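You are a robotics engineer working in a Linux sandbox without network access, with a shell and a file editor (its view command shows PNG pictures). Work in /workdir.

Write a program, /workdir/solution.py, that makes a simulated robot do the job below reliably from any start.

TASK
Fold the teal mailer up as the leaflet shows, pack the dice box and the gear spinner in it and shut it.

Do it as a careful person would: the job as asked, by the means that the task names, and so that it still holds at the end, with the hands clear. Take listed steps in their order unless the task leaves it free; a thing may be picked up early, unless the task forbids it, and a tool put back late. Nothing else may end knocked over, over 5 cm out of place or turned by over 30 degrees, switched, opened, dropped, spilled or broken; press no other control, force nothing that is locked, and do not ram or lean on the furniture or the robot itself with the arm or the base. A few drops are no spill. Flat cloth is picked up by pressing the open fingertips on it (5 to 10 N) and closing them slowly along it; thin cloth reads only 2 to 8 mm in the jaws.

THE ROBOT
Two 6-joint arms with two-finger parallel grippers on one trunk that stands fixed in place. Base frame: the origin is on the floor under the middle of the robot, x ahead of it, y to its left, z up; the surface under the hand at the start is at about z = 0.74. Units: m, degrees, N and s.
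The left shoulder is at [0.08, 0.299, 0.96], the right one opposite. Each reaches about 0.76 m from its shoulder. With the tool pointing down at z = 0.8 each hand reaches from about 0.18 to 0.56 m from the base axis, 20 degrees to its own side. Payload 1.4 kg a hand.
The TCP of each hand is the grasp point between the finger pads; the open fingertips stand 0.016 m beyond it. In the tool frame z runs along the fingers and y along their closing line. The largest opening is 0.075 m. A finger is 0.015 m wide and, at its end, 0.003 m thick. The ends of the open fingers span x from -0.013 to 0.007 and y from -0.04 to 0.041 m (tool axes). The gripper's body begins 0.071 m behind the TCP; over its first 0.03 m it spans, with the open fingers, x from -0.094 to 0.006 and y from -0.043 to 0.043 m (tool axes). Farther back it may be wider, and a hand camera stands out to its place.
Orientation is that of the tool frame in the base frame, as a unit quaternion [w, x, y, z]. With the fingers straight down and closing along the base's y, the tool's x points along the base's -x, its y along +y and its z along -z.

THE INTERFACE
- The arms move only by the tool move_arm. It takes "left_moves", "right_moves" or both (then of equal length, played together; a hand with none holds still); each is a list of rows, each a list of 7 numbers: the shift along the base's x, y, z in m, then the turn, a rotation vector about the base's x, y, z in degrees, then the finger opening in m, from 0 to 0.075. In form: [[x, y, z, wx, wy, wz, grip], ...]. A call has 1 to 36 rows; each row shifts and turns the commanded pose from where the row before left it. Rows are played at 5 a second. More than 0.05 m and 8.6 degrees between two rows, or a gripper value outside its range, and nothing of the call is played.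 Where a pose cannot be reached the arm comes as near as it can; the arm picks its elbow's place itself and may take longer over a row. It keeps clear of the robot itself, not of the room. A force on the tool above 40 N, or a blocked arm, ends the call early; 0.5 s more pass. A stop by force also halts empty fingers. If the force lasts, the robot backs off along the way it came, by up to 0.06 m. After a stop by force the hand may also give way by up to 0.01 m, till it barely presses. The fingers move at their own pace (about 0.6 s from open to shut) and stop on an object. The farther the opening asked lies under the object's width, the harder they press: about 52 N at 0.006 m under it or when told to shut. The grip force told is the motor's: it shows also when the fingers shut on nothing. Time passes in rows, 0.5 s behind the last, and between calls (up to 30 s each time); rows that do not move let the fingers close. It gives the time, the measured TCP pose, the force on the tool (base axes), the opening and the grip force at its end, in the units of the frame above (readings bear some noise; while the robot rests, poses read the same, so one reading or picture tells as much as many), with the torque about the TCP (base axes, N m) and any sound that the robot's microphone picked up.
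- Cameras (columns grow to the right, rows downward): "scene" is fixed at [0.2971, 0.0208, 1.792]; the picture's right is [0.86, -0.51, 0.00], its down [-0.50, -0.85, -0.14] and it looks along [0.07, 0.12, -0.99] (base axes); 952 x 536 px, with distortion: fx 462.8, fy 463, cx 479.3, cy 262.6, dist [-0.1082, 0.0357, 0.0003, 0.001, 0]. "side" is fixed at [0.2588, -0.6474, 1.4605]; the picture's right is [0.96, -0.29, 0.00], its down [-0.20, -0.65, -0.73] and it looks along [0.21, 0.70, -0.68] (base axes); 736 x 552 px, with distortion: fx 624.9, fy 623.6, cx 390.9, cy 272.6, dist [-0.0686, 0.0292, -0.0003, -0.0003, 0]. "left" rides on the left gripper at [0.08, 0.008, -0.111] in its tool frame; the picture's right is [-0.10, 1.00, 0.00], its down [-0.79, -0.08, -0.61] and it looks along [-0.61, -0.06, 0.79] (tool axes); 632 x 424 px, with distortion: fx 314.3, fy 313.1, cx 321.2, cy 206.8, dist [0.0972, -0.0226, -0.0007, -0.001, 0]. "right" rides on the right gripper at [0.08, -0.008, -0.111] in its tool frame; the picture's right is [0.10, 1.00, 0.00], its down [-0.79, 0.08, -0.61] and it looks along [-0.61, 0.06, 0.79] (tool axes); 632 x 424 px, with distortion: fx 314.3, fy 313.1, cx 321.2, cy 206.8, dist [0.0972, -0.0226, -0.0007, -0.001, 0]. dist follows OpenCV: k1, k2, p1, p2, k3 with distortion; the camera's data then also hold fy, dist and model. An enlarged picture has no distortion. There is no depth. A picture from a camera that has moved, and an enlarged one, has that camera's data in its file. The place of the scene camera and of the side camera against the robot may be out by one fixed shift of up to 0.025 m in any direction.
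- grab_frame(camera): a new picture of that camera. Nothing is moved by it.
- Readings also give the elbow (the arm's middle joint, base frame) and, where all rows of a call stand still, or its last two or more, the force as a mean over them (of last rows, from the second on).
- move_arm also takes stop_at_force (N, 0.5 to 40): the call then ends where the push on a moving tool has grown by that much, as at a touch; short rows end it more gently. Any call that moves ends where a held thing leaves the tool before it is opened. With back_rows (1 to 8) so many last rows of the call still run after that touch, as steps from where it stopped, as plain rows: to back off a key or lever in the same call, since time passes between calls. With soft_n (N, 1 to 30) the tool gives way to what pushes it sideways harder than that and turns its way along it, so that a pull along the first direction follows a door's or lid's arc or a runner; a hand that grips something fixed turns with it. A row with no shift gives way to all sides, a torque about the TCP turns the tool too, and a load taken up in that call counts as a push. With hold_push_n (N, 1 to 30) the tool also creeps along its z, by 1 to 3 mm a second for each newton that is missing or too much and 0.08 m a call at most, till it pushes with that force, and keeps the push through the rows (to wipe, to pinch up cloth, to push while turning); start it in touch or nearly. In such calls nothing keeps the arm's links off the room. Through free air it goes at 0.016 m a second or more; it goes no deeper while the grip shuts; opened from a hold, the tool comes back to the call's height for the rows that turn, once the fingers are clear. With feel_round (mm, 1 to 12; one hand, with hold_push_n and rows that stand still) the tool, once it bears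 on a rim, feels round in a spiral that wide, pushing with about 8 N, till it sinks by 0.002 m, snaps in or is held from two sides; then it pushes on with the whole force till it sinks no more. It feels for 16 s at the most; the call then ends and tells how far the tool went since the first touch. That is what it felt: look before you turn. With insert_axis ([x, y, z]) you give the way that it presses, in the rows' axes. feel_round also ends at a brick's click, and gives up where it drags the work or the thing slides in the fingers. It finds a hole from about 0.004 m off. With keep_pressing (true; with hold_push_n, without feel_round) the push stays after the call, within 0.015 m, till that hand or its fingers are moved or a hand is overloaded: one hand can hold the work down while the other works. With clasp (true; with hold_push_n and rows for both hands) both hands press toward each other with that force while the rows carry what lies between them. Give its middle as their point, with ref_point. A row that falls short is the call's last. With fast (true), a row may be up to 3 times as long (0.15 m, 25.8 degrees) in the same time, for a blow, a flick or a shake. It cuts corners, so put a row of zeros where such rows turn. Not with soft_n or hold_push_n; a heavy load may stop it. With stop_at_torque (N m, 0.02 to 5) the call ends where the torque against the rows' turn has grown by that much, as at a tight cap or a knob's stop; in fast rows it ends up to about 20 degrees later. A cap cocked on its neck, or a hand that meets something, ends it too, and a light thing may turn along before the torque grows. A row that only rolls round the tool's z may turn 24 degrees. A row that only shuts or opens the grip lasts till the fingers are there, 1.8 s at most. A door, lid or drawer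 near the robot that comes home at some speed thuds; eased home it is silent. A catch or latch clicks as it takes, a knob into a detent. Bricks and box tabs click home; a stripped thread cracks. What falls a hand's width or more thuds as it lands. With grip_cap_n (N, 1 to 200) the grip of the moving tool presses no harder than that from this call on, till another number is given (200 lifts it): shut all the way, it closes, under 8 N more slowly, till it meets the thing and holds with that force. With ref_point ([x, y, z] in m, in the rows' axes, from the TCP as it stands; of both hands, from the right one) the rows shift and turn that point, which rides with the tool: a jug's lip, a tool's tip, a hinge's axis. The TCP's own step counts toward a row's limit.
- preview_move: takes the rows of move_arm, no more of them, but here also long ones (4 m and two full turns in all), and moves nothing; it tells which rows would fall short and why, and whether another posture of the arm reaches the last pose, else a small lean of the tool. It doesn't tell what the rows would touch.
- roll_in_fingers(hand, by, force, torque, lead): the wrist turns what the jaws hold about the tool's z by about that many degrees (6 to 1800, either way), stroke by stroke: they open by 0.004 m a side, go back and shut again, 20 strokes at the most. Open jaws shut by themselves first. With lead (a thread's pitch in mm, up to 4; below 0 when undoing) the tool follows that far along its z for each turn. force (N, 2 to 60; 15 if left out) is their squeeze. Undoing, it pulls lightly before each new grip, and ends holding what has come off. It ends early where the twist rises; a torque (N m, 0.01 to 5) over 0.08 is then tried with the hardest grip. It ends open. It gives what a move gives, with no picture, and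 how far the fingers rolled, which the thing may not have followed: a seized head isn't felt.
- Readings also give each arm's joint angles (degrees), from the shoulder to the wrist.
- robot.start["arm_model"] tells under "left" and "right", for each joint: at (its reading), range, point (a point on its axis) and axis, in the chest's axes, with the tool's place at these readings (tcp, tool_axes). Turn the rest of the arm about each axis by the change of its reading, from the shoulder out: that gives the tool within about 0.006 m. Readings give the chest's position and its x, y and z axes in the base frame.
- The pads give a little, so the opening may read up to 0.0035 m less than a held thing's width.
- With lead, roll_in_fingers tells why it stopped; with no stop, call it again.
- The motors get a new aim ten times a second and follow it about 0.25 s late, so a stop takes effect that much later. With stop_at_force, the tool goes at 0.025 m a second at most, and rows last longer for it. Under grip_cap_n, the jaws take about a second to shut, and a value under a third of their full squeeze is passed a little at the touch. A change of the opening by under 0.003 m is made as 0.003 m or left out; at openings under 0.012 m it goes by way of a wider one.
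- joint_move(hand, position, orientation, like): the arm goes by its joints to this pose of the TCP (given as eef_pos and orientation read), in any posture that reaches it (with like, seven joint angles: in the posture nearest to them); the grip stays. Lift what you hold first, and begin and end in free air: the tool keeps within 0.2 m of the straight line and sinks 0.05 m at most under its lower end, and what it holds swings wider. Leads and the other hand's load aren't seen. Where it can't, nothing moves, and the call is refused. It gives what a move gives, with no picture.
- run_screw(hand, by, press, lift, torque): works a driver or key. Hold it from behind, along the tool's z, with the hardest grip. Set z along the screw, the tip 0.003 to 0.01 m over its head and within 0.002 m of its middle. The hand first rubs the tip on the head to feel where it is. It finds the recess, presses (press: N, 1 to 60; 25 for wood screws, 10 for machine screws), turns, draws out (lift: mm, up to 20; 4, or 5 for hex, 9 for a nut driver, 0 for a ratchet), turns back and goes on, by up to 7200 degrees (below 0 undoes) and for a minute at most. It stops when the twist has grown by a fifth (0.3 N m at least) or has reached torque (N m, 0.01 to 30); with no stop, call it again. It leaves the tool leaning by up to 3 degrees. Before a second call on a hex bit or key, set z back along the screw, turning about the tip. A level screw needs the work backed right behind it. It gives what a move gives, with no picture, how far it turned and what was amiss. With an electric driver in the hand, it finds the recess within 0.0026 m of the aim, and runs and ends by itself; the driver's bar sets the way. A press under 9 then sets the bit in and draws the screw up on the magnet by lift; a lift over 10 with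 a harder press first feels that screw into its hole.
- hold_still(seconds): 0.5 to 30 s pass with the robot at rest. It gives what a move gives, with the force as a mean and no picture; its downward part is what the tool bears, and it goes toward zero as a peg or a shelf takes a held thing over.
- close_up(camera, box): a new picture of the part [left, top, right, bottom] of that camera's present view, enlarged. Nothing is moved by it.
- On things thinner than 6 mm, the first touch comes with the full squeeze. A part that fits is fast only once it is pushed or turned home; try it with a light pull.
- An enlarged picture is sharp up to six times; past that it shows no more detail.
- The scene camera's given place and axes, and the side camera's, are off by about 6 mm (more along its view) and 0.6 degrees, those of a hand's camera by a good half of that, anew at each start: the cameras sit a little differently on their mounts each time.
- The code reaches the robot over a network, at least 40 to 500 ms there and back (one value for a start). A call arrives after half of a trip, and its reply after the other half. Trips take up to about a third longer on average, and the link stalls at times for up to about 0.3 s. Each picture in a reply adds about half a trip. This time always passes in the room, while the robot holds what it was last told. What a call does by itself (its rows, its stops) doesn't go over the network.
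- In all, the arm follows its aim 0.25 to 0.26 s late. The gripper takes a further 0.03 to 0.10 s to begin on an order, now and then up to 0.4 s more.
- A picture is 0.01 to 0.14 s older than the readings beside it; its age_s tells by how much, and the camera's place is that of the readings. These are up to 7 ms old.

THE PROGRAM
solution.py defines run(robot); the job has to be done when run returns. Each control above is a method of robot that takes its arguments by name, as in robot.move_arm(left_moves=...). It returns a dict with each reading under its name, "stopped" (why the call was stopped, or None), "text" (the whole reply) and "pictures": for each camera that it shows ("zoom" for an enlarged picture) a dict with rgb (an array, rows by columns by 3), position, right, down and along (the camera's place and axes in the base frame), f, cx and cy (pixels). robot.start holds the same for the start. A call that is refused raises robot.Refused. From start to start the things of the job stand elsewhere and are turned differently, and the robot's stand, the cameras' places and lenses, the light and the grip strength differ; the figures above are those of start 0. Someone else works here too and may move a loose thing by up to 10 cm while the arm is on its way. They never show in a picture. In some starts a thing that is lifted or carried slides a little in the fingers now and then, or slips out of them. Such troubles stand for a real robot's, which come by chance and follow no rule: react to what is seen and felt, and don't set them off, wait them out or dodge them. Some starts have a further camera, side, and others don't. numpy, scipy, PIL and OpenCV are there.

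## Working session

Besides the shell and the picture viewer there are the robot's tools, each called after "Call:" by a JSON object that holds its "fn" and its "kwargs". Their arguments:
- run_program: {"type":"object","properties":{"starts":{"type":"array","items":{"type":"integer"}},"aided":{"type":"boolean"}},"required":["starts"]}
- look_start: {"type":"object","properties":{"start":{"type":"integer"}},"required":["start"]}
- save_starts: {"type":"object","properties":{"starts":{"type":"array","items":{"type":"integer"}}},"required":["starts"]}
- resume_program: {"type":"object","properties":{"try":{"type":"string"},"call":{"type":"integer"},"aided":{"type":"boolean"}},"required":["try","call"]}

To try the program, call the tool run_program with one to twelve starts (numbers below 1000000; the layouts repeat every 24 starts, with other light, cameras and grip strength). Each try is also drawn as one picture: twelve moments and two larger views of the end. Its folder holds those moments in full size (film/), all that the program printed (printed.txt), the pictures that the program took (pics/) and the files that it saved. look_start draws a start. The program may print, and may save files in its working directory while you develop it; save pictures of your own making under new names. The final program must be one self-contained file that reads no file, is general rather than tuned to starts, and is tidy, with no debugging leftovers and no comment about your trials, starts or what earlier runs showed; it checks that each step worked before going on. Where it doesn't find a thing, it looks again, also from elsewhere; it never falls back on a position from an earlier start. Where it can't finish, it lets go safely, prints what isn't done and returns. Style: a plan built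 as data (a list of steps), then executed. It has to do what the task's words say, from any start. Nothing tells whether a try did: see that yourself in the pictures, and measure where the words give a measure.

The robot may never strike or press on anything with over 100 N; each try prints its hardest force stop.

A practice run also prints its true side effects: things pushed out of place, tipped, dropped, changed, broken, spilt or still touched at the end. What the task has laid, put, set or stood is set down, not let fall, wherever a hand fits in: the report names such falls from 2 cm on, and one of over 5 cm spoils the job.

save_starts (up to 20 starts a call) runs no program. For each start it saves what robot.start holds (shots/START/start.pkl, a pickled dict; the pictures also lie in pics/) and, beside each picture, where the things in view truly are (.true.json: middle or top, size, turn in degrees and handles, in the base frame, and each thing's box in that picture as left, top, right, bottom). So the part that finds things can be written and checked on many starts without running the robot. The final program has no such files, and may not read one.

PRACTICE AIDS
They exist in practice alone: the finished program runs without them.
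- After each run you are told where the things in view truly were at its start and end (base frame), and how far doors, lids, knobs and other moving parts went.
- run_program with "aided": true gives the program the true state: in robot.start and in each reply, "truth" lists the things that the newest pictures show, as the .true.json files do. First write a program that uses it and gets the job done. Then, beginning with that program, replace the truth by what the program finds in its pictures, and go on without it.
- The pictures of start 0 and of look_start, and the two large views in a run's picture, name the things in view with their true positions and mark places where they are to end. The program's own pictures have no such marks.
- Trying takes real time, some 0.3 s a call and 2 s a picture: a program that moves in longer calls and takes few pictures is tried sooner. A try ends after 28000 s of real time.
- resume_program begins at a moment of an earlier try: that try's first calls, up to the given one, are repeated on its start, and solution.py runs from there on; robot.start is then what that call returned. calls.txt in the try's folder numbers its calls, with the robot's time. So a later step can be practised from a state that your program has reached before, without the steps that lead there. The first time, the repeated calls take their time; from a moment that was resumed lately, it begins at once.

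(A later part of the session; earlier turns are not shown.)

```bash
cd /workdir && cat dev/items.py dev/plan.py dev/dbg.py; cat exp/g1.py exp/g2.py; cat tmp/ed.py; cat rv.sh
```

```text
# ---------------------------------------------------------------- learning the robot's errors

ASIDE = [{HAND[side]: [at((x, -y * side, z), tool(180, 0, pitch), grip=75)] for side in HAND}
         for x, y, z, pitch in ((280, 470, 950, 0), (450, 480, 1010, -20), (400, 250, 1010, -20), (290, 250, 950, 0))]


def fit_view(view, pose, reaches=(20, 14, 10, 6, 4, 3, 2, 2)):
    """Correct a view's pose by the flat blank at pose; gives how many rim points fit and how many there are."""
    flat = dict.fromkeys(CREASES, 0.0)
    view.pose = pose @ inverse(search_mailer(view, pose, flat, range(-12, 13, 4))[0]) @ view.pose
    return fit_shape([view], pose, flat, [1e-6] * 6, dict.fromkeys(CREASES, 1e-3), [[0.05] * 3 + [0.1] * 3], reaches)[3].sum(1)


def find_blank(job):
    """The flat blank's pose as the scene camera shows it."""
    flat = dict.fromkeys(CREASES, 0.0)
    for hands in ASIDE:
        job.move(hands, 0.3)
        pose = search_mailer(job.look("scene"), job.pose, flat, range(0, 360, 4))[0]
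        view = job.look("scene", around(pose, 25, flat))
        pose, _, _, counts = fit_shape([view], pose, flat, POSE_SPREAD, dict.fromkeys(CREASES, 1e-3), [VIEW_SPREAD * 1e-3], (12, 8, 6, 4, 3))
        if counts[0].sum() > 60:
            return lying(*pose[:2, 3], yaw_of(pose)), view
    raise Trouble("the flat mailer is not to be seen")


def sight_blank(job, side, chance):
    """Look at the blank with one hand from many postures; gives the sightings for calibrate."""
    arm, home, sights = job.arms[HAND[side]], Way(job.arms[HAND[side]].pose), []
    for _ in range(20000):
        R = tool(180 + 35 * side + chance.uniform(-90, 90), chance.uniform(-35, 35), chance.uniform(-40, 15))
        T = frame(R, job.pose[:3, 3] + [chance.uniform(-0.15, 0.12), -side * chance.uniform(-0.08, 0.2), chance.uniform(0.1, 0.18)])
        eye, sight = apply(T, [0.08, 0, -0.111]), R @ [-0.5, 0, 0.86]
        aimed = np.linalg.norm(eye + sight * (TABLE - eye[2]) / sight[2] - apply(job.pose, [0, 0.05, 0])) < 0.1
        if aimed and T[0, 3] < 0.55 and job.reaches(arm.side, [T]):
            job.move({arm.side: [Way(T)]}, 0.25)
            view = job.look(arm.side)
            fitting, shown = fit_view(view, job.pose)
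            if fitting > max(60, 0.7 * shown):
                sights.append((view, arm.q, arm.heading, arm.goal + arm.push - arm.q))
            if len(sights) == 11:
                break
    job.move({arm.side: [home]}, 0.25)
    if len(sights) < 6:
        raise Trouble(f"the {arm.side} hand's camera does not make out the flat mailer")
    views, _, headings, lags = zip(*sights)
    arm.mount = fit_mount(views, arm.mount)[0]
    for j, (heading, lag) in enumerate(zip(np.transpose(headings), np.transpose(lags))):
        A = np.c_[np.ones(len(lag)), heading]
        middle, half = np.linalg.solve(A.T @ A + np.eye(2), A.T @ lag + [0, arm.lead[1, j]])
        arm.lead[:, j] = middle + np.array([-1, 1]) * max(half, 0.001)
    return [(arm.side, q, heading, 0, inverse(job.pose) @ view.pose @ inverse(arm.mount)) for view, q, heading, _ in sights]


def survey(job, side):
    """Find the blank, and learn from pictures of it where the hands and the scene camera truly are."""
    job.pose, chance = find_blank(job)[0], np.random.default_rng(1)
    sightings = sight_blank(job, -1, chance) + sight_blank(job, 1, chance)
    again, view = find_blank(job)
    if np.abs(gap(again, job.pose) * [1, 1, 1, 0.2, 0.2, 0.2]).max() > 2 * MM:
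        raise Trouble("the mailer has been moved")
    poses = [job.pose]
    misses = calibrate(job.arms, sightings, poses)
    job.note(f"calibrated {(misses.std(0) * 1000).round(1)}")
    job.pose, job.lead = poses[0], 1 if poses[0][1, 1] < 0 else -1
    view.pose = job.pose @ inverse(again) @ view.pose
    fit_shape([view], job.pose, job.angles, [1e-6] * 6, dict.fromkeys(CREASES, 1e-3), [[0.02] * 3 + [0.01] * 3], (6, 4, 3, 2, 2))
    job.scene, job.surveyed = view.pose, True


# ---------------------------------------------------------------- the things to pack

class Item:
    """A thing to pack: its outline and height in mm, and how strongly a pixel has its colour."""

    def __init__(self, name, outline, height, colour, least):
        self.name, self.height, self.colour, self.least = name, height, colour, least
        self.corners = np.array([(x, y, z) for x, y in outline for z in (0, height)]) * MM
        self.width = 2 * max(y for _, y in outline)
        self.round = len(outline) > 4

    def blobs(self, view, z):
        """The hulls, in pixels, of the patches of its colour that are about its size."""
        mask = ((self.colour(*np.moveaxis(view.smooth, 2, 0)) > self.least) & (view.free > 0)).astype("u1")
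        scale = view.f[0] * MM / abs(view.pose[2, 3] - z)
        mask = cv2.morphologyEx(mask, cv2.MORPH_CLOSE, np.ones((int(4 * scale) * 2 + 3,) * 2, "u1"))
        hulls = [cv2.convexHull(c)[:, 0].astype(float) for c in cv2.findContours(mask, cv2.RETR_EXTERNAL, cv2.CHAIN_APPROX_SIMPLE)[0]]
        areas = [cv2.contourArea(view.on_level(h, z)[:, :2].astype("f4")) / MM ** 2 if len(h) > 2 else 0 for h in hulls]
        return [h for area, h in sorted(zip(areas, hulls), key=lambda pair: -pair[0]) if 700 < area < 9000]

    def fit(self, view, stack, z=TABLE):
        """Its pose in a view, standing at height z, by the reach of its outline in all directions; None if it is not there."""
        ways = np.array([cos_sin(a) for a in range(0, 360, 10)])
        top = z + self.height * MM
        for hull in self.blobs(view, top):
            spots = view.on_level(hull, top)[:, :2]
            reach, farthest = (spots @ ways.T).max(0), (spots @ ways.T).argmax(0)
            whole = cv2.erode(view.free, np.ones((7, 7)))[hull[farthest, 1].astype(int), hull[farthest, 0].astype(int)] > 0
            whole &= first_hit(stack, view.pose[:3, 3], view.on_level(view.project(np.c_[spots[farthest] + 4 * MM * ways, np.full(len(ways), top)]), top + 0.012)) > 1

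            def misses(p):
                corners = apply(frame(turn([0, 0, p[2]]), [p[0] * MM, p[1] * MM, z]), self.corners)
                miss = ((view.on_level(view.project(corners), top)[:, :2] @ ways.T).max(0) - reach) / MM
                return np.where(whole, miss, np.minimum(miss, 0))

            middle = (spots.min(0) + spots.max(0)) / 2 / MM
            best = min((least_squares(misses, [*middle, yaw], loss="cauchy", diff_step=1e-4) for yaw in ((45,) if self.round else (30, 90, 150))), key=lambda r: r.cost)
            if (np.abs(best.fun[whole]) < 2.5).sum() >= 15:
                return frame(turn([0, 0, best.x[2]]), [*best.x[:2] * MM, z])
        return None


DICE = Item("dice box", [(-42, -23), (42, -23), (42, 23), (-42, 23)], 18, lambda r, g, b: np.minimum(b - g, 3 * (r - g)) / (b + g + 12), 0.06)
SPINNER = Item("gear spinner", [26 * np.array(cos_sin(a)) for a in range(0, 360, 15)], 16, lambda r, g, b: np.minimum(r - g, r - b) / (r + g + 12), 0.16)
ITEM = {1: DICE, -1: SPINNER}


def sight_item(job, item, camera, near):
    """Its pose in an enlarged picture of the place, which is kept as where it was last seen."""
    view = job.look(camera, near + 0.09 * np.array([(1, 0, 0), (-1, 0, 0), (0, 1, 0), (0, -1, 0)]))
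    job.places[item.name] = item.fit(view, panel_stack(job.pose, job.angles), TABLE + CARD * is_inside(job, near))
    return job.places[item.name]


def is_inside(job, place):
    return bool((np.abs(apply(inverse(job.pose), place)[:2]) < [0.07, 0.05]).all())


def find_item(job, item):
    """Where it was last seen; failing that, look for it from above and with the hands' cameras, the hands at one place after another."""
    for hands in (None, *ASIDE):
        if job.places.get(item.name) is None and hands:
            job.move(hands, 0.3)
        for camera in job.lenses:
            if job.places.get(item.name) is not None:
                return job.places[item.name]
            view = job.look(camera)
            for hull in item.blobs(view, TABLE)[:4]:
                middle = view.on_level(hull, TABLE).mean(0)
                if 0.15 < middle[0] < 0.8 and abs(middle[1]) < 0.7 and sight_item(job, item, camera, middle) is not None:
                    return job.places[item.name]
    raise Trouble(f"the {item.name} is not to be seen")


def holding(pose, yaw, pitch, back=0, up=0, **more):
    """The waypoint that has a thing at pose between the fingers, or lies so many mm back along the fingers and up from there."""
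    R = tool(yaw, 0, pitch)
    place = pose[:3, 3] / MM + [0, 0, 4 + up] + 5 * np.array([*cos_sin(yaw), 0]) - back * R[:, 2]
    return at(place, R, CORNER, **more)


def pick(job, side, item, pitches):
    """Take hold of it; gives the hand's yaw and pitch."""
    arm, pose = job.arms[HAND[side]], find_item(job, item)
    for _ in range(6):
        home = np.degrees(np.arctan2(*(arm.points[0] - pose[:3, 3])[1::-1]))
        yaws = home + np.array([0, 30, -30, 60, -60]) if item.round else yaw_of(pose) + np.array([0, 180])
        yaws = sorted(yaws, key=lambda yaw: -cos_sin(yaw - home)[0])
        grasps = ((yaw, pitch) for pitch in pitches for yaw in yaws if job.reaches(arm.side, [holding(pose, yaw, pitch, back).pose for back in (65, 0)]))
        yaw, pitch = next(grasps, (None, None))
        if yaw is None:
            toward = np.array([0.4, -0.3 * side, TABLE]) - pose[:3, 3]
            drag(job, {side: [apply(pose, [0, 0, item.height * MM]) + t * toward / np.linalg.norm(toward) for t in np.linspace(0, 0.09, 7)]})
            seen = job.places[item.name] = None
        else:
            job.move({arm.side: [holding(pose, yaw, pitch, 65, grip=75)]}, 0.25)
            seen = sight_item(job, item, arm.side, pose[:3, 3])
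        if seen is None:
            job.stand_back()
            pose = find_item(job, item)
            continue
        moved, pose = np.linalg.norm(gap(seen, pose)[:2]), seen
        swivel = 0 if item.round else (yaw_of(seen) - yaw + 90) % 180 - 90
        job.note(f"{item.name} moved {moved / MM:.1f} {swivel:.1f} grasp {yaw:.0f} {pitch}")
        if moved < 0.015 and abs(swivel) < 12:
            job.move({arm.side: [holding(pose, yaw + swivel, pitch, 25), holding(pose, yaw + swivel, pitch)]}, 0.08)
            job.move({arm.side: [stay(0, rows=2)]}, grip_cap_n=15)
            if abs(arm.width / MM - item.width + 1) < 4.5:
                job.places[item.name], job.held[side] = None, pitch
                bring(job, side, [holding(pose, yaw + swivel, pitch, up=16)], 0.08)
                return yaw + swivel, pitch
            job.move({arm.side: [stay(75, rows=3), holding(pose, yaw + swivel, pitch, 65)]})
    raise Trouble(f"the {item.name} cannot be taken hold of")


def bring(job, side, ways, speed):
    arm, item = job.arms[HAND[side]], ITEM[side]
    if not job.move({arm.side: ways}, speed) or arm.width / MM < item.width - 8:
        raise Trouble(f"the {item.name} has slipped from the fingers")
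    if job.lag(arm.side)[2] < -8 * MM or np.linalg.norm(job.lag(arm.side)) > 15 * MM:
        raise Trouble(f"the {item.name} has met something")


def set_down(job, side, spot, yaw, opening):
    hand, pitch = HAND[side], job.held[side]
    job.move({hand: [holding(spot, yaw, pitch, up=2), holding(spot, yaw, pitch, force=(0, 0, -2), rows=3)]}, 0.05)
    job.note("down")
    job.move({hand: [stay(opening, rows=4), holding(spot, yaw, pitch, up=30)]}, 0.08)
    del job.held[side]


def set_aside(job, side, ways):
    """Take what the hand holds along these ways and on to its place at the side."""
    spot, pitch = lying(0.42, -0.46 * side, 0), job.held[side]
    bring(job, side, [*ways, holding(spot, 180, pitch, up=16)], 0.15)
    set_down(job, side, spot, 180, 75)
    job.move({HAND[side]: [holding(spot, 180, pitch, 65)]})
    sight_item(job, ITEM[side], HAND[side], spot[:3, 3])


def park(job, side):
    """Set a thing down out of the way of the folding."""
    yaw, pitch = pick(job, side, ITEM[side], (-20, -5, -32, -42, 12))
    x, y, _ = job.arms[HAND[side]].pose[:3, 3]
    set_aside(job, side, [holding(lying(max(x, 0.37), y, 0), yaw, pitch, up=16)])


def pack(job, side):
    """Set a thing down in the mailer: the spinner is then pushed to its side, the dice box stands against the back wall, clear of the tuck's way."""
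    _, pitch = pick(job, side, ITEM[side], (-30, -24))
    yaw = yaw_of(job.pose) - 90
    beside, above, spot = (job.pose @ frame(None, np.array([x * side, y, 2.7]) * MM) for x, y in ((200, -10), (22, 4), (22, 7)))
    far = bool(job.where(side)[0] > 200)
    bring(job, side, [holding(beside, yaw, pitch, up=16) if far else Way(frame(None, (0, 0, 0.065)) @ job.arms[HAND[side]].pose)], 0.15)
    bring(job, side, [holding(beside, yaw, pitch, up=76)] * far + [holding(above, yaw, pitch, up=76)], 0.15)
    job.note("above")
    for height in (42, 5):
        bring(job, side, [holding(spot, yaw, pitch, up=height)], 0.06)
    set_down(job, side, spot, yaw, ITEM[side].width + 4)
    if ITEM[side] is SPINNER:
        lean = tool(-90, 0, -30)
        job.do({side: [at((-20, 4, 36), lean, grip=0), at((-20, 4, 10), lean), at((12, 4, 10), lean), at((3, 4, 40), lean), at((0, 0, 100), lean)]}, 0.06)
    else:
        job.move({HAND[side]: [holding(above, yaw, pitch, up=100)]})
    job.places.clear()
    job.note("packed")


def settle(job, side):
    """Slide a packed thing by its top to where the lid's wings and tuck pass it."""
    item, lean = ITEM[side], tool(-90, 0, -30)
    x, y, _ = apply(inverse(job.pose), find_item(job, item)[:3, 3]) / MM
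    start, end = np.array([x * side, y, item.height + 2.7]), np.array([min(x * side, 24), max(y, 5), item.height + 2.7])
    press_side(job, -side)
    job.do({side: [at(start + [0, 0, 85], lean, CORNER, 0), at(start + [0, 0, 8], lean, CORNER)]})
    job.do({side: [at(start, lean, CORNER), stay(force=(0, 0, -3), point=CORNER, rows=2)]}, 0.05)
    ahead = (end - start) / (np.linalg.norm(end - start) + 1e-6)
    for force in (1, 2.5, 4, 5.5, 7):
        job.do({side: [at(end, lean, CORNER, force=force * ahead - [0, 0, 3], rows=4)]}, 0.05)
        job.note("slid")
        if (end - job.where(side, CORNER)) @ ahead < 5:
            break
    job.do({side: [stay(point=CORNER, rows=2), at(end + [0, 0, 85], lean, CORNER), REST]})
    unpress_side(job, -side)
    job.places.clear()


def is_parked(job, side):
    x, y, _ = find_item(job, ITEM[side])[:3, 3]
    return x > 0.2 and abs(y) > 0.43


def is_packed(job, side):
    x, y, _ = apply(inverse(job.pose), find_item(job, ITEM[side])[:3, 3]) / MM
    job.note(f"item at {x:.0f} {y:.0f}")
    return abs(x) < 55 and abs(y) < 30


def is_settled(job, side):
    corners = apply(inverse(job.pose) @ find_item(job, ITEM[side]), ITEM[side].corners) / MM
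    job.note(f"item reaches {np.abs(corners[:, 0]).max():.0f} {corners[:, 1].min():.0f}")
    return np.abs(corners[:, 0]).max() < 56 and corners[:, 1].min() > -44


# ---------------------------------------------------------------- the plan

def angles_within(**ranges):
    return lambda job, side: all(low <= job.angle(name, side) <= high for name, (low, high) in ranges.items())


def is_arranged(job, side):
    shift, angle = off_stage(job)
    return np.linalg.norm(shift) < 0.012 and abs(angle) < 4


def is_at_workplace(job, side):
    miss = gap(WORKPLACE, job.pose)
    return job.angle("lid") > 20 or -0.015 < miss[0] < 0.008 and abs(miss[1]) < 0.02 and abs(np.degrees(miss[5])) < 4


def is_side_tipped(job, side):
    return job.angle("inner", side) > 7 or job.angle("outer", side) > 7


def is_locked(job, side):
    """The fingertip has borne on the wall's top, and each tab has been heard to click."""
    return HAND[side] in job.pressed and job.clicks >= len(job.pressed) and job.angle("outer", side) > 83


Step = namedtuple("Step", "what act side done outcomes first tries vital", defaults=((), (), 3, True))
RIGHT, LEFT, LEADING = 1, -1, 0

TURN_BLANK = Step("turn the flat mailer toward the hands", arrange, LEADING, is_arranged, tries=16)
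TIP_WING = Step("tip a wing up", tip_wing, LEADING, angles_within(wing=(7, 90)), [{"wing": (10, 7)}], [TURN_BLANK], 5)
TIP_FRONT = Step("tip the front wall up", tip_front, RIGHT, angles_within(front=(7, 95)), [{"front": (10, 6)}], tries=5)
DRAW_NEAR = {side: Step("draw the mailer to where both hands reach it", carry, side, is_at_workplace, tries=2) for side in HAND}
TIP_SIDE = {side: Step(f"tip the {HAND[side]} wall up", tip_side, side, is_side_tipped, [{"inner": (10, 6), "top": (0, 2), "outer": (0, 2)}], [DRAW_NEAR[-side]], 5) for side in HAND}
ROLLED_IN = {"outer": (90, 6), "top": (88, 1), "inner": (92, 1), "front_ear": (90, 1), "back_ear": (90, 1), "front": (88, 6), "back": (88, 6)}
SPRUNG_OPEN = {"outer": (52, 10), "top": (50, 3), "inner": (35, 20), "front_ear": (93, 5), "back_ear": (93, 5), "front": (84, 6), "back": (80, 6)}
ROLL_SIDE = {side: Step(f"fold the {HAND[side]} wall up and roll it in", fold, side, angles_within(outer=(83, 100)), [ROLLED_IN, SPRUNG_OPEN], [TIP_SIDE[side], DRAW_NEAR[-side]], 4)
             for side, fold in ((RIGHT, first_side), (LEFT, second_side))}
LOCK_SIDE = {side: Step(f"press the {HAND[side]} wall's tab into its slot", click_side, side, is_locked, [ROLLED_IN, SPRUNG_OPEN], [ROLL_SIDE[side]], vital=False) for side in HAND}
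SHUT = {"lid": (91, 6), "tuck": (88, 1), "left_wing": (100, 1), "right_wing": (100, 1)}

PLAN = [
    Step("find the flat mailer", survey, RIGHT, lambda job, side: job.surveyed),
    Step("set the gear spinner aside", park, LEFT, is_parked, tries=5),
    Step("set the dice box aside", park, RIGHT, is_parked, tries=5),
    Step("fold the back wall up", raise_back, LEADING, angles_within(back=(60, 95)),
         [{"back": (72, 12), "lid": (0, 10), "wing": (5, 10), "tuck": (0, 4)}], [TURN_BLANK, TIP_WING]),
    Step("fold the front wall up", raise_front, RIGHT, angles_within(front=(70, 95)),
         [{"front": (80, 10), "back": (72, 8), "left_front_ear": (-4, 5), "right_front_ear": (-4, 5)}], [TIP_FRONT]),
    *(Step(f"fold the {HAND[side]} ears in", fold_ears, side, angles_within(front_ear=(80, 120), back_ear=(80, 120)),
           [{"front_ear": (92, 12), "back_ear": (92, 12), "front": (80, 8), "back": (72, 8)}], [DRAW_NEAR[LEFT]]) for side in (LEFT, RIGHT)),
    ROLL_SIDE[RIGHT],
    LOCK_SIDE[RIGHT],
    ROLL_SIDE[LEFT],
    LOCK_SIDE[LEFT],
    Step("pack the gear spinner", pack, LEFT, is_packed, first=[DRAW_NEAR[LEFT]], tries=5),
    Step("pack the dice box", pack, RIGHT, is_packed, first=[DRAW_NEAR[LEFT]], tries=5),
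    *(Step(f"slide the {ITEM[side].name} clear of the lid's flaps", settle, side, is_settled, vital=False) for side in (LEFT, RIGHT)),
    *(Step(f"fold the {HAND[side]} wing", fold_wing, side, angles_within(wing=(84, 125)), [{"wing": (98, 12), "lid": (-5, 8)}], [DRAW_NEAR[LEFT]]) for side in (RIGHT, LEFT)),
    Step("fold the tuck flap", fold_tuck, LEFT, angles_within(tuck=(50, 100)), [{"tuck": (62, 10), "lid": (-15, 10)}], [DRAW_NEAR[LEFT]]),
    Step("shut the lid", shut, LEFT, angles_within(lid=(75, 100)), [SHUT, {"lid": (47, 12), "tuck": (62, 8)}], [DRAW_NEAR[LEFT]], 4),
    Step("press the lid home", press_lid, LEFT, lambda job, side: "lid" in job.pressed and job.angle("lid") > 80, [SHUT]),
]


def let_go(job):
    """Set down what the hands carry, open them and draw them back from wherever they are."""
    for side, hand in HAND.items():
        arm = job.arms[hand]
        T = arm.pose
        if side in job.held and arm.width / MM > ITEM[side].width - 8:
            high = frame(T[:3, :3], [T[0, 3], T[1, 3], TABLE + 0.1])
            set_aside(job, side, [Way(high), Way(frame(None, (0, -0.15 * side, 0)) @ high)])
        elif T[2, 3] < TABLE + 0.25:
            away = frame(None, 0.04 * ([0, 0, 1] - T[:3, 2])) @ T
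            job.move({hand: [Way(T, rows=2), Way(T, min(arm.width + 0.025, 0.075), rows=4), Way(away)]}, 0.1)
        job.held.pop(side, None)


def carry_out(job, step):
    """Try a step until it is seen to be done."""
    side = step.side or job.lead
    for _ in range(step.tries):
        if step.done(job, side):
            return True
        for preparation in step.first:
            carry_out(job, preparation)
        job.note(f"== {step.what}")
        try:
            step.act(job, side)
        except (Trouble, job.robot.Refused) as trouble:
            job.note(f"== TROUBLE {trouble}")
            let_go(job)
        if job.surveyed:
            job.see(side, step.outcomes)
    return step.done(job, side)

import pickle, os, time, glob
from PIL import Image
np.set_printoptions(precision=4, suppress=True, linewidth=200)
LOG=open('log.txt','w') if __name__!='offline' else None
def log(*a):
    LOG.write(' '.join(str(x) for x in a)+'\n'); LOG.flush()
def short(n): return ''.join(w[0] for w in n.split()) if ' ' in n else n
def show(a): return ' '.join(f'{short(k)}={v:.0f}' for k,v in a.items() if abs(v)>1.5)
def true_angles(truth):
    return {t['name'][12:].replace(' wall top',' top').replace(' wall','').replace('lid wing','wing').replace('tuck flap','tuck'):t['now'] for t in truth if 'now' in t}
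def fine_truth(truth):
    m=[t for t in truth if t['name']=='teal mailer']
    if not m: return None
    m=m[0]; R=turn([0,0,m['yaw']])[:2,:2]
    ref={'right outer wall':(83.2,0),'left outer wall':(-83.2,0),'front wall':(0,-51.5),'back wall':(0,51.5)}
    A=[(0,0)]; B=[m['centre'][:2]]
    for t in truth:
        if t['name'][12:] in ref: A.append(np.array(ref[t['name'][12:]])*MM); B.append(t['pivot'][:2])
    A=np.array(A,float); B=np.array(B,float); a=(A-A.mean(0))@R.T; c=B-B.mean(0)
    d=(a[:,0]*c[:,1]-a[:,1]*c[:,0]).sum()/((a*a).sum()+0.01); R=turn([0,0,m['yaw']+np.degrees(d)])
    return frame(R,[*(B.mean(0)-R[:2,:2]@A.mean(0)),0.74])
STD=('stops so far','time','left_','right_','chest','left joints allow','right joints allow','taken')
class Spy:
    def __init__(s,robot,n=0): s._r=robot; s.start=robot.start; s.Refused=robot.Refused; s.n=n; s.truth=robot.start.get('truth',[]); s.t=0
    def __getattr__(s,name):
        def f(**kw):
            r=getattr(s._r,name)(**kw); s.n+=1; s.truth=r.get('truth',s.truth); s.t=r.get('time',s.t)
            ex=[l for l in r['text'].split('\n') if not l.startswith(STD) and name not in('close_up',) and not(name=='preview_move' and 'every row' in l)]
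            if ex or r['stopped']: log('   !!',s.n,name,r['stopped'] or '',' / '.join(ex)[:300])
            return r
        return f
def pack(o):
    if type(o).__module__==Rig.__module__: return {'__cls':type(o).__name__,'d':pack(o.__dict__)}
    if isinstance(o,dict): return {k:pack(v) for k,v in o.items()}
    if isinstance(o,(list,tuple)): return type(o)(pack(v) for v in o)
    return o
def unpack(o):
    if isinstance(o,dict) and '__cls' in o:
        c=globals()[o['__cls']]; x=c.__new__(c); x.__dict__.update(unpack(o['d'])); return x
    if isinstance(o,dict): return {k:unpack(v) for k,v in o.items()}
    if isinstance(o,(list,tuple)): return type(o)(unpack(v) for v in o)
    return o
class Dev(Job):
    nsnap=0; snaps=(); D=None; override=False; verbose=True; k=0
    def call(s,name,**kw):
        r=Rig.call(s,name,**kw); s.known={**getattr(s,'known',{}),**true_angles(s.robot.truth)}; s.save(); return r
    def save(s):
        os.makedirs('ck',exist_ok=True)
        pickle.dump((s.robot.n,s.robot.truth,pack({k:v for k,v in s.__dict__.items() if k not in('robot','fixed','reply','snaps','lenses','shots')})),open(f'ck/{s.robot.n}.pkl','wb'))
    def look(s,*a,**k):
        v=Job.look(s,*a,**k); X=fine_truth(s.robot.truth)
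        s.shots=getattr(s,'shots',[])[-2:]+[dict(png=cv2.imencode('.png',v.rgb)[1],f=v.f,c=v.c,dist=v.dist,pose=v.pose,bodies=[b for a in s.arms.values() for b in a.bodies()],T=X)]; return v
    def see(s,side=1,outcomes=()):
        before=(s.pose,dict(s.angles),dict(s.spreads),side,outcomes); t=time.time()
        try: Job.see(s,side,outcomes)
        finally:
            Ts=[x['T'] for x in s.shots if x['T'] is not None]
            if Ts and s.D is None: s.D=s.pose@inverse(Ts[0]); log('D',(gap(s.pose,Ts[0])*1000).round(1))
            T=s.D@Ts[0] if Ts else s.pose; A={c:s.known.get(c,s.angles[c]) for c in CREASES}
            pickle.dump((s.shots,before,T,A),open(f'see{s.robot.n:04d}.pkl','wb'))
        e=gap(s.pose,T); old=s.__dict__.setdefault('seen',{}); big=np.abs(e*[1e3,1e3,0,0,0,100]).max()>2
        txt=' '.join(f"{short(c)}={A[c]:.0f}"+(f"({s.angles[c]-A[c]:+.0f})" if abs(s.angles[c]-A[c])>2.5 else '') for c in CREASES if abs(A[c]-old.get(c,0))>2.5 or abs(s.angles[c]-A[c])>2.5); old.update(A)
        log(f"[{s.robot.n}] {s.robot.t:.0f}s SEE {T[0,3]*1000:.0f},{T[1,3]*1000:.0f},{yaw_of(T):.0f}"+(f" ERR({e[0]*1000:.1f},{e[1]*1000:.1f},{np.degrees(e[5]):.1f})" if big else ''),txt)
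        if s.override: s.pose,s.angles=T,A
        s.save()
    def note(s,tag):
        if s.D is None or tag[:2]=='==': return log(f'[{s.robot.n}]',tag)
        T=fine_truth(s.robot.truth); D=np.eye(4) if T is None else inverse(s.pose)@s.D@T; m=[t for t in s.robot.truth if t['name']=='teal mailer']
        F=lambda h:(s.arms[h].force@s.pose[:3,:3]).round(0)
        now=true_angles(s.robot.truth); old=s.__dict__.setdefault('told',{}); ch={k:v for k,v in now.items() if abs(v-old.get(k,0))>0.9}; old.update(ch); V=lambda v:','.join(str(int(round(x))) for x in v); H=''
        for sd,h in HAND.items():
            p=s.where(sd)
            if np.abs(p-old.get(h,0)).max()>2 and p[0]<225: H+=f" {h[0].upper()}({V(p)}) F({V(F(h))}) w{s.arms[h].width/MM:.0f}"; old[h]=p
        z=[(round(t['centre'][2]*1000-741),t['tilt']) for t in m]
        if tag[:4]=='item' or tag=='slid': H+=' '+str([(apply(inverse(T),t['centre'])[:2]*1000).round().tolist() for t in s.robot.truth if t['name'] in('dice box','gear spinner') and T is not None])
        log(f"\n[{s.robot.n}] {s.robot.t:.0f}s {tag}: {' '.join(f'{short(k)}={v:.0f}' for k,v in ch.items())} | d{V([*D[:2,3]/MM,turn_of(D[:3,:3])[2]])}{'' if z==[(0,0)] else z}{H}")
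        for t,*a in s.snaps:
            if t==tag: s.snap(*a)
    def trace(s,p,goal,angle):
        v=s.where(p.side,p.point)-p.hinge; LOG.write(f'{goal:.0f}>{angle:.0f} f{p.force:.1f} r{np.linalg.norm(np.cross(v,p.axis)):.0f}; ')
    def snap(s,cam,p=(0,0,50),half=170):
        s.nsnap+=1
        if cam in SIDES: r=s.call('grab_frame',camera=cam); rgb=r['pictures'][cam]['rgb']
        else:
            v=s.lenses[cam] if cam in s.lenses else s.robot.__dict__.get('side') or View(s.robot.start['pictures'][cam]); P=apply(s.pose,np.array(p)*MM); u=v.project(P); hp=half*MM*v.f[0]/np.linalg.norm(P-v.pose[:3,3]); H,W=v.rgb.shape[:2]
            r=s.call('close_up',camera=cam,box=[int(max(0,u[0]-hp)),int(max(0,u[1]-hp*.75)),int(min(W,u[0]+hp)),int(min(H,u[1]+hp*.75))]); rgb=r['pictures']['zoom']['rgb']
        Image.fromarray(rgb).save(f's{s.nsnap:02d}.png'); LOG.write(f'snap{s.nsnap} ')
def resume(robot,run,n):
    d=glob.glob(f'/workdir/runs/{run}*')[0]; s0=pickle.load(open(f'/workdir/shots/{int(d.split("start")[-1])}/start.pkl','rb'))
    s=Dev(type('R',(),{'start':s0}))
    m=max(k for k in (int(os.path.basename(f)[:-4]) for f in glob.glob(d+'/ck/*.pkl')) if k<=n)
    _,truth,st=pickle.load(open(f'{d}/ck/{m}.pkl','rb')); s.__dict__.update(unpack(st))
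    s.__dict__.setdefault('held',{}); s.__dict__.setdefault('pressed',set()); s.__dict__.setdefault('clicks',0); s.robot=Spy(robot,n); s.robot.truth=truth; s.nsnap=0; s.lenses.update({c:View(p) for c,p in s0['pictures'].items()if c=='scene'}); s.robot.side=View(s0['pictures']['side']) if 'side' in s0['pictures'] else None
    return s
def go(j,a=None,b=None):
    idx=lambda w:[i for i,x in enumerate(PLAN) if w in x.what][0]
    for j.k in range(j.k if a is None else idx(a),len(PLAN) if b is None else idx(b)+1):
        if not carry_out(j,PLAN[j.k]):
            if PLAN[j.k].vital: return log('FAILED',PLAN[j.k].what)
            log('== TROUBLE not done:',PLAN[j.k].what)
    log('DONE')
def place(x,y,yaw): return frame(turn([0,0,yaw]),[x,y,TABLE])
def spring(b,h):
    "force the tool exerts (mailer axes), from the joint lag"
    a=b.arms[h]; qc,_=a.solve(a.aim,a.q); tau=(qc-a.q-a.push)*a.STIFFNESS; T,J=a.jacobian(a.q); Jp=J[:3]+np.cross(J[3:].T,0.016*T[:3,2]).T
    w=1/np.array([.3,.8,.6,.05,.06,.05]); return (np.linalg.lstsq(Jp.T*w[:,None],tau*w,rcond=None)[0]@b.pose[:3,:3]).round(1)

def guard(f):
    def g(robot):
        import traceback
        try: f(robot)
        except Exception as e: log('CRASH',repr(e),[(x.name,x.lineno) for x in traceback.extract_tb(e.__traceback__)][1:])
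    return g
def run(robot):
    go(Dev(Spy(robot)))
def run(robot):
    j=resume(robot,'062_start11',457); j.places.clear()
    go(j,'slide the gear')
def sub(f,a,b,n=1):
    f='/workdir/dev/'+f+'.py'; s=open(f).read(); assert s.count(a)>=1,(f,a); assert n==0 or s.count(a)==n,(f,a,s.count(a)); open(f,'w').write(s.replace(a,b))
def between(f,a,b,new):
    f='/workdir/dev/'+f+'.py'; s=open(f).read(); i=s.index(a); j=s.index(b,i) if b else len(s); open(f,'w').write(s[:i]+new+s[j:])
awk -v a=$2 -v b=$3 '/^\[[0-9]+\]/{n=substr($1,2)+0} n>=a&&n<=b&&NF' $(ls -d runs/$1 runs/$1_* 2>/dev/null | tail -1)/log.txt | sed 's/; the commanded pose.*//; s/(the readings.*//' | cut -c1-${4:-160}
```

```bash
cd /workdir && sh rv.sh 064_start16 440 500 220; echo ......; sh rv.sh 064_start13 520 600 220; cat tmp/hz.py; python3 tmp/hz.py 064
```

```text
[443] 791s SEE 424,-7,-88 lt=94(-6) li=85(+7) rt=94(-6) ri=86(+6)
[445] 791s item at -34 3:  | d1,-1,0 [[452.0, -27.0], [-33.0, 3.0]]
[448] 791s item at 451 -25:  | d1,-1,0 [[452.0, -27.0], [-33.0, 3.0]]
[448] == pack the dice box
[451] 798s dice box moved 4.1 0.7 grasp 180 -30:  | d1,-1,0
[456] 809s above:  | d1,-1,0 R(24,0,86) F(2,-2,0) w45
[459] 814s down:  | d1,-1,0 R(22,3,14) F(-2,0,4) w45
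[461] 817s packed:  | d1,-1,0 R(23,2,110) F(1,1,-1) w50
[465] 819s SEE 424,-7,-88 lt=94(-6) li=85(+7) rt=94(-6) ri=86(+6)
[467] 819s item at 23 6:  | d0,-1,0 [[26.0, 8.0], [-33.0, 3.0]]
[469] 819s item reaches 61 -23:  | d0,-1,0 [[26.0, 8.0], [-33.0, 3.0]]
[469] == slide the gear spinner clear of the lid's flaps
[471] 828s side pressed:  | d0,-1,0 R(105,-44,15) F(0,0,1) w55
[471] == TROUBLE the right hand has slipped off the wall
[476] 833s SEE 424,-7,-88 lt=94(-6) li=85(+7) rt=94(-5) ri=86(+6)
[476] 833s item reaches 60 -23:  | d1,-1,0 [[26.0, 8.0], [-33.0, 3.0]]
[476] == slide the gear spinner clear of the lid's flaps
[478] 840s side pressed:  | d1,-1,0 R(105,-42,16) F(1,0,1) w55
[478] == TROUBLE the right hand has slipped off the wall
[483] 846s SEE 424,-7,-88 lt=94(-6) li=85(+7) rt=93(-5) ri=86(+6)
[483] 846s item reaches 60 -22:  | d0,0,0 [[26.0, 8.0], [-33.0, 3.0]]
[483] == slide the gear spinner clear of the lid's flaps
[485] 853s side pressed:  | d0,0,0 R(106,-44,16) F(-1,0,1) w55
[485] == TROUBLE the right hand has slipped off the wall
[490] 859s SEE 424,-7,-88 lt=94(-6) li=85(+7) rt=93(-5) ri=86(+6)
[490] 859s item reaches 60 -23:  | d1,0,0 [[26.0, 8.0], [-33.0, 3.0]]
== TROUBLE not done: slide the gear spinner clear of the lid's flaps
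[490] 859s item reaches 47 -35:  | d1,0,0 [[26.0, 8.0], [-33.0, 3.0]]
[490] == fold the right wing
[493] 868s side held: li=86 | d-1,-1,-1 L(79,-12,45) F(-1,-2,15) w9
[495] 874s gripped: rw=21 | d0,-1,-1[(1, 0)] R(99,48,122) F(1,-1,2) w2
[496] 877s twisted: rw=110 | d0,-1,-1 R(61,33,127) F(3,-4,2) w2
[497] 880s let go: rw=55 | d0,-1,-1 R(106,5,173) F(-1,2,0) w35
[498] 883s behind:  | d0,-1,-1 R(110,54,118) F(0,-5,1) w40
[499] 886s round: rw=161 lid=-11 | d-1,0,0[(2, 1)] R(35,57,120) F(1,-3,1) w14
......
[524] 1002s SEE 431,10,-91 lid=-17 tuck=65 lt=93(-5) li=86(+6) rt=93(-5) ri=86(+6)
[524] == shut the lid
[526] 1011s side pressed: ri=85 tuck=65 | d0,0,0 R(78,-4,68) F(0,0,14) w55
[528] 1016s above: rt=95 | d0,0,0 L(-2,82,185) F(0,1,-1) w35
[529] 1017s lid-7: tuck=72 lid=-10 | d0,0,0 L(-1,63,181) F(1,4,2) w38
[530] 1018s lid6: tuck=85 lid=2 back=91 | d0,0,0 L(-2,35,170) F(2,5,2) w35
[531] 1020s lid18: tuck=92 rw=101 lid=16 | d0,0,0 L(-2,9,155) F(1,2,2) w29
[532] 1021s lid30: tuck=95 rw=102 lid=23 | d0,0,0 L(-3,-1,147) F(1,2,4) w29
[533] 1023s lid42: tuck=110 rw=104 lid=30 | d0,0,0 L(-5,-7,131) F(0,-1,3) w33
[534] 1024s lid50: tuck=116 rw=110 lid=42 | d0,0,0 L(-5,-17,117) F(0,0,6) w30
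[535] 1025s lid59: rw=122 lid=54 | d0,0,0 L(-4,-24,105) F(0,0,4) w31
[536] 1026s lid67: rw=135 lid=61 | d0,0,0 L(-4,-28,95) F(-3,-3,10) w31
[537] 1028s lid73: rw=138 lid=62 | d1,1,0 L(-6,-28,91) F(-3,-4,7) w35
[538] 1030s press3: tuck=103 | d1,1,0 L(-3,-35,89) F(-2,-1,5) w60
[539] 1031s press5:  | d1,1,0 L(-5,-32,88) F(-4,-2,11) w60
[540] 1032s press8:  | d1,1,0 L(-9,-27,84) F(-2,-1,14) w60
[541] 1035s closed: rw=104 lid=35 tuck=68 back=89 | d1,1,0
[546] 1041s SEE 432,9,-91 lid=34(+3) tuck=68 lw=100(+4) lt=93(-5) li=86(+6) rw=100(+5) rt=95(-7) ri=84(+8)
[546] == shut the lid
[548] 1057s side pressed: rw=100 | d-1,1,0
[550] 1061s above: rw=102 | d-1,1,0[(1, 0)] L(-3,-7,152) F(0,-1,1) w48
[551] 1063s lid46: rw=105 tuck=80 lid=40 | d-1,1,0 L(-2,-15,131) F(-1,0,1) w51
[552] 1065s lid6: rw=102 tuck=68 lid=31 | d-1,1,0 R(77,-6,66) F(0,-1,13) w55 L(1,32,163) F(-1,-4,-1) w36
[553] 1066s lid18: rw=104 lid=36 | d-1,1,0 L(4,12,147) F(1,4,0) w29
[554] 1068s lid30: rw=112 lid=48 back=90 | d-1,1,0 L(4,0,133) F(0,2,1) w32
[555] 1069s lid42: rw=120 lid=54 | d-1,1,0 L(2,-2,121) F(1,4,1) w32
[556] 1070s lid50: rw=130 lid=58 | d-1,1,0 L(0,-5,118) F(0,2,3) w32
[557] 1072s lid59: rw=132 | d-1,1,0
[558] 1073s lid67: lid=59 | d-1,1,0 L(-4,-3,114) F(-2,0,8) w32
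[559] 1074s lid73: rw=134 | d-1,1,0
   !! 560 move_arm stopped in row 5 (left hand): the arm was blocked (hand on something outside)
[561] == TROUBLE stopped in row 5 (left hand): the arm was blocked (hand on something outside)
[574] 1087s SEE 395,14,-87 lw=100(+3) lt=93(-5) li=86(+6) rw=100(+3) rt=95(-7) ri=84(+8)
[574] == shut the lid
[576] 1132s side pressed: rw=101 lid=35 back=91 | d-2,2,0
[578] 1136s above: rw=105 | d-2,2,0 L(-3,-15,146) F(1,1,0) w48
[579] 1137s lid43: rw=109 tuck=81 lid=42 | d-2,2,0 L(-2,-21,126) F(0,-2,3) w48
[580] 1139s lid6: rw=104 tuck=68 lid=32 | d-2,2,0 L(1,21,161) F(-1,-2,0) w36
[581] 1140s lid18: rw=107 lid=40 | d-2,2,0 L(4,3,145) F(0,3,2) w29
[582] 1142s lid30: rw=119 lid=52 | d-2,2,0 L(2,-12,131) F(0,2,2) w29
[583] 1143s lid42: rw=136 lid=60 back=90 | d-2,2,0 L(2,-19,117) F(-3,-2,11) w33
[584] 1144s lid50:  | d-2,2,0 L(-17,-20,122) F(1,-1,6) w30
[585] 1146s lid59:  | d-2,2,0 L(-28,-21,124) F(1,-3,8) w30
[586] 1147s lid67:  | d-2,2,0 L(-38,-23,126) F(-1,-4,10) w33
[587] 1148s lid73: rw=138 lid=62 | d-2,2,0
[588] 1150s press3: rw=140 ri=84 | d-2,2,0 L(-35,-13,126) F(-1,0,11) w59
[589] 1150s press5: tuck=78 rw=143 lid=63 | d-1,2,-1 L(-22,-38,91) F(-2,-1,12) w60
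[590] 1151s press8: tuck=87 | d-2,2,0 L(-25,-35,87) F(-4,-4,16) w60
[591] 1155s closed: rw=105 lid=37 tuck=68 | d-2,2,0
[596] 1161s SEE 395,15,-87 ERR(-0.3,-2.3,0.4) lt=93(-5) li=86(+6) rw=100(+3) rt=95(-7) ri=84(+8)
[596] == shut the lid
[598] 1173s side pressed: rw=100 | d-2,1,0
[600] 1177s above: rw=104 lid=36 | d-2,1,0 L(-4,-12,147) F(0,1,2) w48
import sys
exec(open('/workdir/tmp/ds.py').read())
for d in sorted(sum((glob.glob(f'runs/{a}*') for a in sys.argv[1:]),[])):
    L=[l for l in open(d+'/log.txt') if 'side pressed' in l]
    if not L: continue
    n=int(L[0][1:L[0].index(']')]); o=[]
    for k in (n-1,n):
        _,truth,st=pickle.load(open(f'{d}/ck/{k}.pkl','rb')); st=unpack(st); T=fine_truth(truth); b=inverse(st['D']@T)@st['arms']['right'].pose
        o+=[(apply(b,np.array([5,0,16])*MM)/MM).round(1)]
    print(d[5:],*o)
064_start13 [78.6 -5.6 75. ] [81.  -4.8 61.7]
064_start16 [80.7 -7.1 70.6] [109.1 -43.8  10.3]
064_start18 [79.9 -3.6 74. ] [81.9 -5.6 60.4]
```

```bash
cd /workdir && sh rv.sh 064_start13 455 524 200; ls runs/064_start13/pics | tail -60 | head -40 | tr '\n' ' '; cat mont.py; cat tmp/sv.py; cat tmp/ds.py
```

```text
[457] 843s SEE 431,1,-90 lt=94(-6) li=85(+7) rt=94(-5) ri=86(+6)
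[460] 843s item at 15 -4:  | d0,1,0 [[21.0, 3.0], [-43.0, 13.0]]
[462] 843s item reaches 66 -13:  | d0,1,0 [[21.0, 3.0], [-43.0, 13.0]]
[462] == slide the gear spinner clear of the lid's flaps
[464] 853s side pressed: rt=95 ri=84 | d0,1,0 R(78,-4,67) F(0,-1,14) w55
[467] 859s slid:  | d-1,1,0 L(26,16,20) F(-2,-2,3) w0 [[22.0, 3.0], [-26.0, 14.0]]
[473] 868s SEE 430,1,-90 lt=94(-6) li=85(+7) rt=95(-7) ri=84(+8)
[475] 868s item reaches 49 -12:  | d0,1,0[(1, 0)] [[22.0, 3.0], [-27.0, 14.0]]
[477] 868s item reaches 50 -40:  | d0,1,0[(1, 0)] [[22.0, 3.0], [-27.0, 14.0]]
[477] == fold the right wing
[480] 880s side held: li=86 lid=-10 | d-4,0,-1[(1, 0)] L(78,-14,42) F(1,-1,14) w9
[482] 886s gripped: rw=14 | d-4,0,-1[(1, 0)] R(98,55,126) F(0,-3,1) w2
[483] 890s twisted: rw=111 | d-4,1,-1 R(62,38,130) F(4,-3,0) w2
[484] 894s let go: rw=56 | d-4,1,-1[(1, 0)] R(105,8,171) F(-1,0,-1) w35
[485] 897s behind:  | d-3,1,-1[(1, 0)] R(105,57,124) F(-2,-5,0) w40
[486] 900s round: rw=164 lid=-12 | d-4,1,-1[(2, 1)] R(34,58,120) F(2,-4,0) w14
[488] 905s flat: rw=172 lid=-10 | d-4,1,-1[(2, 1)]
[489] 910s wing:  | d-4,1,-1[(1, 0)]
[494] 916s SEE 431,4,-91 lt=93(-5) li=86(+6) rw=100 rt=95(-7) ri=84(+8)
[494] == fold the left wing
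[497] 928s side held: ri=86 rw=100 | d-4,0,0[(1, 0)] R(77,-13,47) F(-2,2,14) w9
[499] 934s gripped: lw=22 | d-3,0,0[(1, 0)] L(97,52,121) F(0,0,1) w2
[500] 937s twisted: lw=111 | d-3,0,0 L(62,38,126) F(-3,-2,-2) w2
[501] 941s let go: lw=56 | d-3,0,0[(1, 0)] L(106,9,172) F(2,3,-1) w35
[502] 944s behind:  | d-3,0,0[(1, 0)] L(109,58,117) F(1,-3,1) w40
[503] 947s round: lw=165 lid=-12 | d-3,1,0[(2, 1)] L(34,60,119) F(-2,-4,0) w14
[505] 952s flat: lw=172 lid=-10 | d-3,0,0[(2, 1)]
[506] 957s wing:  | d-3,0,0[(1, 0)]
[511] 963s SEE 431,7,-91 lw=100 lt=93(-5) li=86(+6) rt=94(-5) ri=86(+6)
[511] == fold the tuck flap
[514] 976s side held: rt=94 | d-4,1,0[(1, 0)]
[516] 981s gripped: tuck=14 lw=100 | d-4,1,0[(1, 0)] L(16,66,192) F(-2,-1,3) w2
[518] 991s twisted: tuck=112 lid=-41 back=85 | d-4,1,-1[(1, 0)] L(15,97,141) F(0,-2,3) w2
[519] 996s tuck: back=90 lid=-17 | d-3,1,0[(1, 0)]
[524] 1002s SEE 431,10,-91 lid=-17 tuck=65 lt=93(-5) li=86(+6) rt=93(-5) ri=86(+6)
[524] == shut the lid
543_zoom.json 543_zoom.png 544_zoom.json 544_zoom.png 560_zoom.json 560_zoom.png 561_zoom.json 561_zoom.png 562_zoom.json 562_zoom.png 574_zoom.json 574_zoom.png 575_zoom.json 575_zoom.png 576_zoom.json 576_zoom.png 597_zoom.json 597_zoom.png 598_zoom.json 598_zoom.png 599_zoom.json 599_zoom.png 621_zoom.json 621_zoom.png 622_zoom.json 622_zoom.png 623_zoom.json 623_zoom.png 624_scene.json 624_scene.png 625_scene.json 625_scene.png 626_zoom.json 626_zoom.png 627_zoom.json 627_zoom.png 628_zoom.json 628_zoom.png 648_zoom.json 648_zoom.png import sys,glob,cv2,numpy as np
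d=sorted(glob.glob('runs/*'))[-1] if len(sys.argv)<2 or sys.argv[1]=='-' else glob.glob('runs/'+sys.argv[1]+'*')[0]
fs=sorted(glob.glob(d+'/s[0-9]*.png'))
if len(sys.argv)>2: fs=[f for f in fs if int(f.split('/s')[-1][:-4]) in eval(sys.argv[2])]
if not fs: print(d); sys.exit()
n=len(fs); cols=1 if n==1 else 2 if n<=4 else 3 if n<=9 else 4; w={1:800,2:640,3:500,4:400}[cols]; h=w*3//4
ims=[]
for f in fs:
    im=cv2.imread(f); H,W=im.shape[:2]
    if W>H*4/3: x=int((W-H*4/3)/2); im=im[:,x:W-x]
    im=cv2.resize(im,(w,h),interpolation=cv2.INTER_AREA); im=(255*(im/255.)**0.8).astype('u1'); cv2.putText(im,f.split('/')[-1][:-4],(5,20),0,0.7,(0,0,255),2); ims.append(im)
while len(ims)%cols: ims.append(ims[0]*0)
cv2.imwrite('tmp/a.png',np.vstack([np.hstack(ims[i:i+cols]) for i in range(0,len(ims),cols)])); print(d)
exec(open('/workdir/tmp/ds.py').read())
def load(f):
    shots,before,T,A=pickle.load(open(f,'rb')); V=[]
    for s in shots: V.append(View(dict(rgb=cv2.imdecode(s['png'],1),f=s['f'][0],fy=s['f'][1],cx=s['c'][0],cy=s['c'][1],dist=s['dist'],right=[1,0,0],down=[0,1,0],along=[0,0,1],position=[0,0,0]),s['pose'],s['bodies']))
    return V,before,T,A
def guesses(before):
    if len(before)==3: return [before[1:]]
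    P,B,S,side,outs=before; cr=lambda n:Job.crease(None,n,side)
    return [[{**known,**{cr(n):c[k] for n,c in o.items()}} for k,known in enumerate((B,S))] for o in (*outs,{})]
def redo(f,pic=False,more=()):
    V,before,T,A=load(f); t=time.time(); R=[measure(V,before[0],*g) for g in [*guesses(before),*more]]; r=max(R,key=lambda r:r.likeness+45*(r is R[0])); e=gap(r.pose,T); B=r.angles
    if pic: draw(V,r.pose,B)
    return f"{f.split('/')[-2]}/{f[-8:-4]} {[round(x.likeness) for x in R]} {r.share:.2f} {time.time()-t:.0f}s e{(e[[0,1,5]]*[1e3,1e3,57]).round(1)} "+' '.join(f'{short(c)}={A[c]:.0f}({B[c]-A[c]:+.0f})' for c in CREASES if abs(B[c]-A[c])>2.5)
import glob,pickle,os,json,re,time
__name__='offline'
for f in('core','model','see','job','steps','dbg'): exec(compile(open(f'/workdir/dev/{f}.py').read(),f,'exec'))
def pic(f):
    p=json.load(open(f)); p['rgb']=np.array(Image.open(f[:-5]+'.png').convert('RGB')); return p
def hand_bodies(T,w):
    B=[]
    for s in(1,-1): B.append(apply(T,np.array([(x,s*(w/2+u),z) for x,z,o in((7,18,5),(-9,18,5),(8,-15,11),(-40,-15,11),(9,-60,34),(-94,-68,34)) for u in(-2,o)])*MM))
    return B+[apply(T,np.array([(x,y,z) for x in(9,-96) for y in(-62,62) for z in(-55,-100)])*MM)]
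def old(run):
    d=glob.glob(f'/workdir/runs/{run}*')[0]; calls=[int(l.split()[0]) for l in open(d+'/calls.txt') if 'grab_frame' in l or 'close_up' in l]
    fs=sorted(f for f in glob.glob(d+'/pics/*.json') if 'true' not in f); calls=calls[-len(fs):]
    for i in range(len(fs)-3):
        if 'left' in fs[i] and 'scene' in fs[i+3] and os.path.exists(f'{d}/ck/{calls[i+3]+4}.pkl') or 'left' in fs[i] and 'scene' in fs[i+3]:
            n=calls[i+3]
            try: _,truth,st=pickle.load(open(f'{d}/ck/{n}.pkl','rb'))
            except: continue
            st=unpack(st); T=fine_truth(truth)
            if T is None: continue
            V=[]
            for h,f in zip(SIDES,fs[i:]):
                v=View(pic(f)); a=st['arms'][h]; v.pose=a.pose@a.mount; v.hide(hand_bodies(a.pose,a.width/MM)); V.append(v)
            yield n,V,View(pic(fs[i+3])),st['D']@T,{c:st['known'].get(c,0) for c in CREASES}
def draw(views,pose,angles,path='/workdir/tmp/a.png',h=420):
    ims=[]
    for v in views:
        im=(v.rgb*(0.6+0.4*v.free[...,None])).astype('u1')[...,::-1].copy(); P,uv,n,k,sc=visible_rims(v,panel_stack(pose,angles)); m=teal_ends(v,uv,n,3)/sc
        lo=np.maximum(uv.min(0)-25,0).astype(int); hi=np.minimum(uv.max(0)+25,im.shape[1::-1]).astype(int); z=min(h/(hi-lo)[1],1.4*h/(hi-lo)[0])
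        im=cv2.resize(im[lo[1]:hi[1],lo[0]:hi[0]],None,fx=z,fy=z); im=cv2.copyMakeBorder(im,0,h+2-im.shape[0],0,4,0)
        for p,e in zip((uv-lo+.5)*z-.5,m): cv2.circle(im,tuple((p*16).astype(int)),20,(0,255,255) if abs(e)<1.2 else (0,0,255),-1,cv2.LINE_AA,4)
        ims.append(im)
    out=np.hstack(ims); cv2.imwrite(path,out); return out
HANDSP=[1e-3]*3+[np.radians(.15)]*3
```

```bash
cd /workdir && cat > tmp/m3.py <<'E'
import sys,cv2,numpy as np
fs=sys.argv[1:]; h=400; ims=[]
for f in fs:
    im=cv2.imread(f); ims.append(cv2.resize(im,(int(im.shape[1]*h/im.shape[0]),h),interpolation=cv2.INTER_AREA))
cv2.imwrite('/workdir/tmp/a.png',np.hstack(ims))
E
python3 tmp/m3.py runs/064_start13/pics/54{2,3,4}_zoom.png; ls runs/064_start13/pics | grep -E '^5[234].*png' | tr '\n' ' '
```

```text
521_zoom.png 522_zoom.png 523_zoom.png 524_scene.png 525_zoom.png 526_scene.png 527_zoom.png 542_zoom.png 543_zoom.png 544_zoom.png 
```

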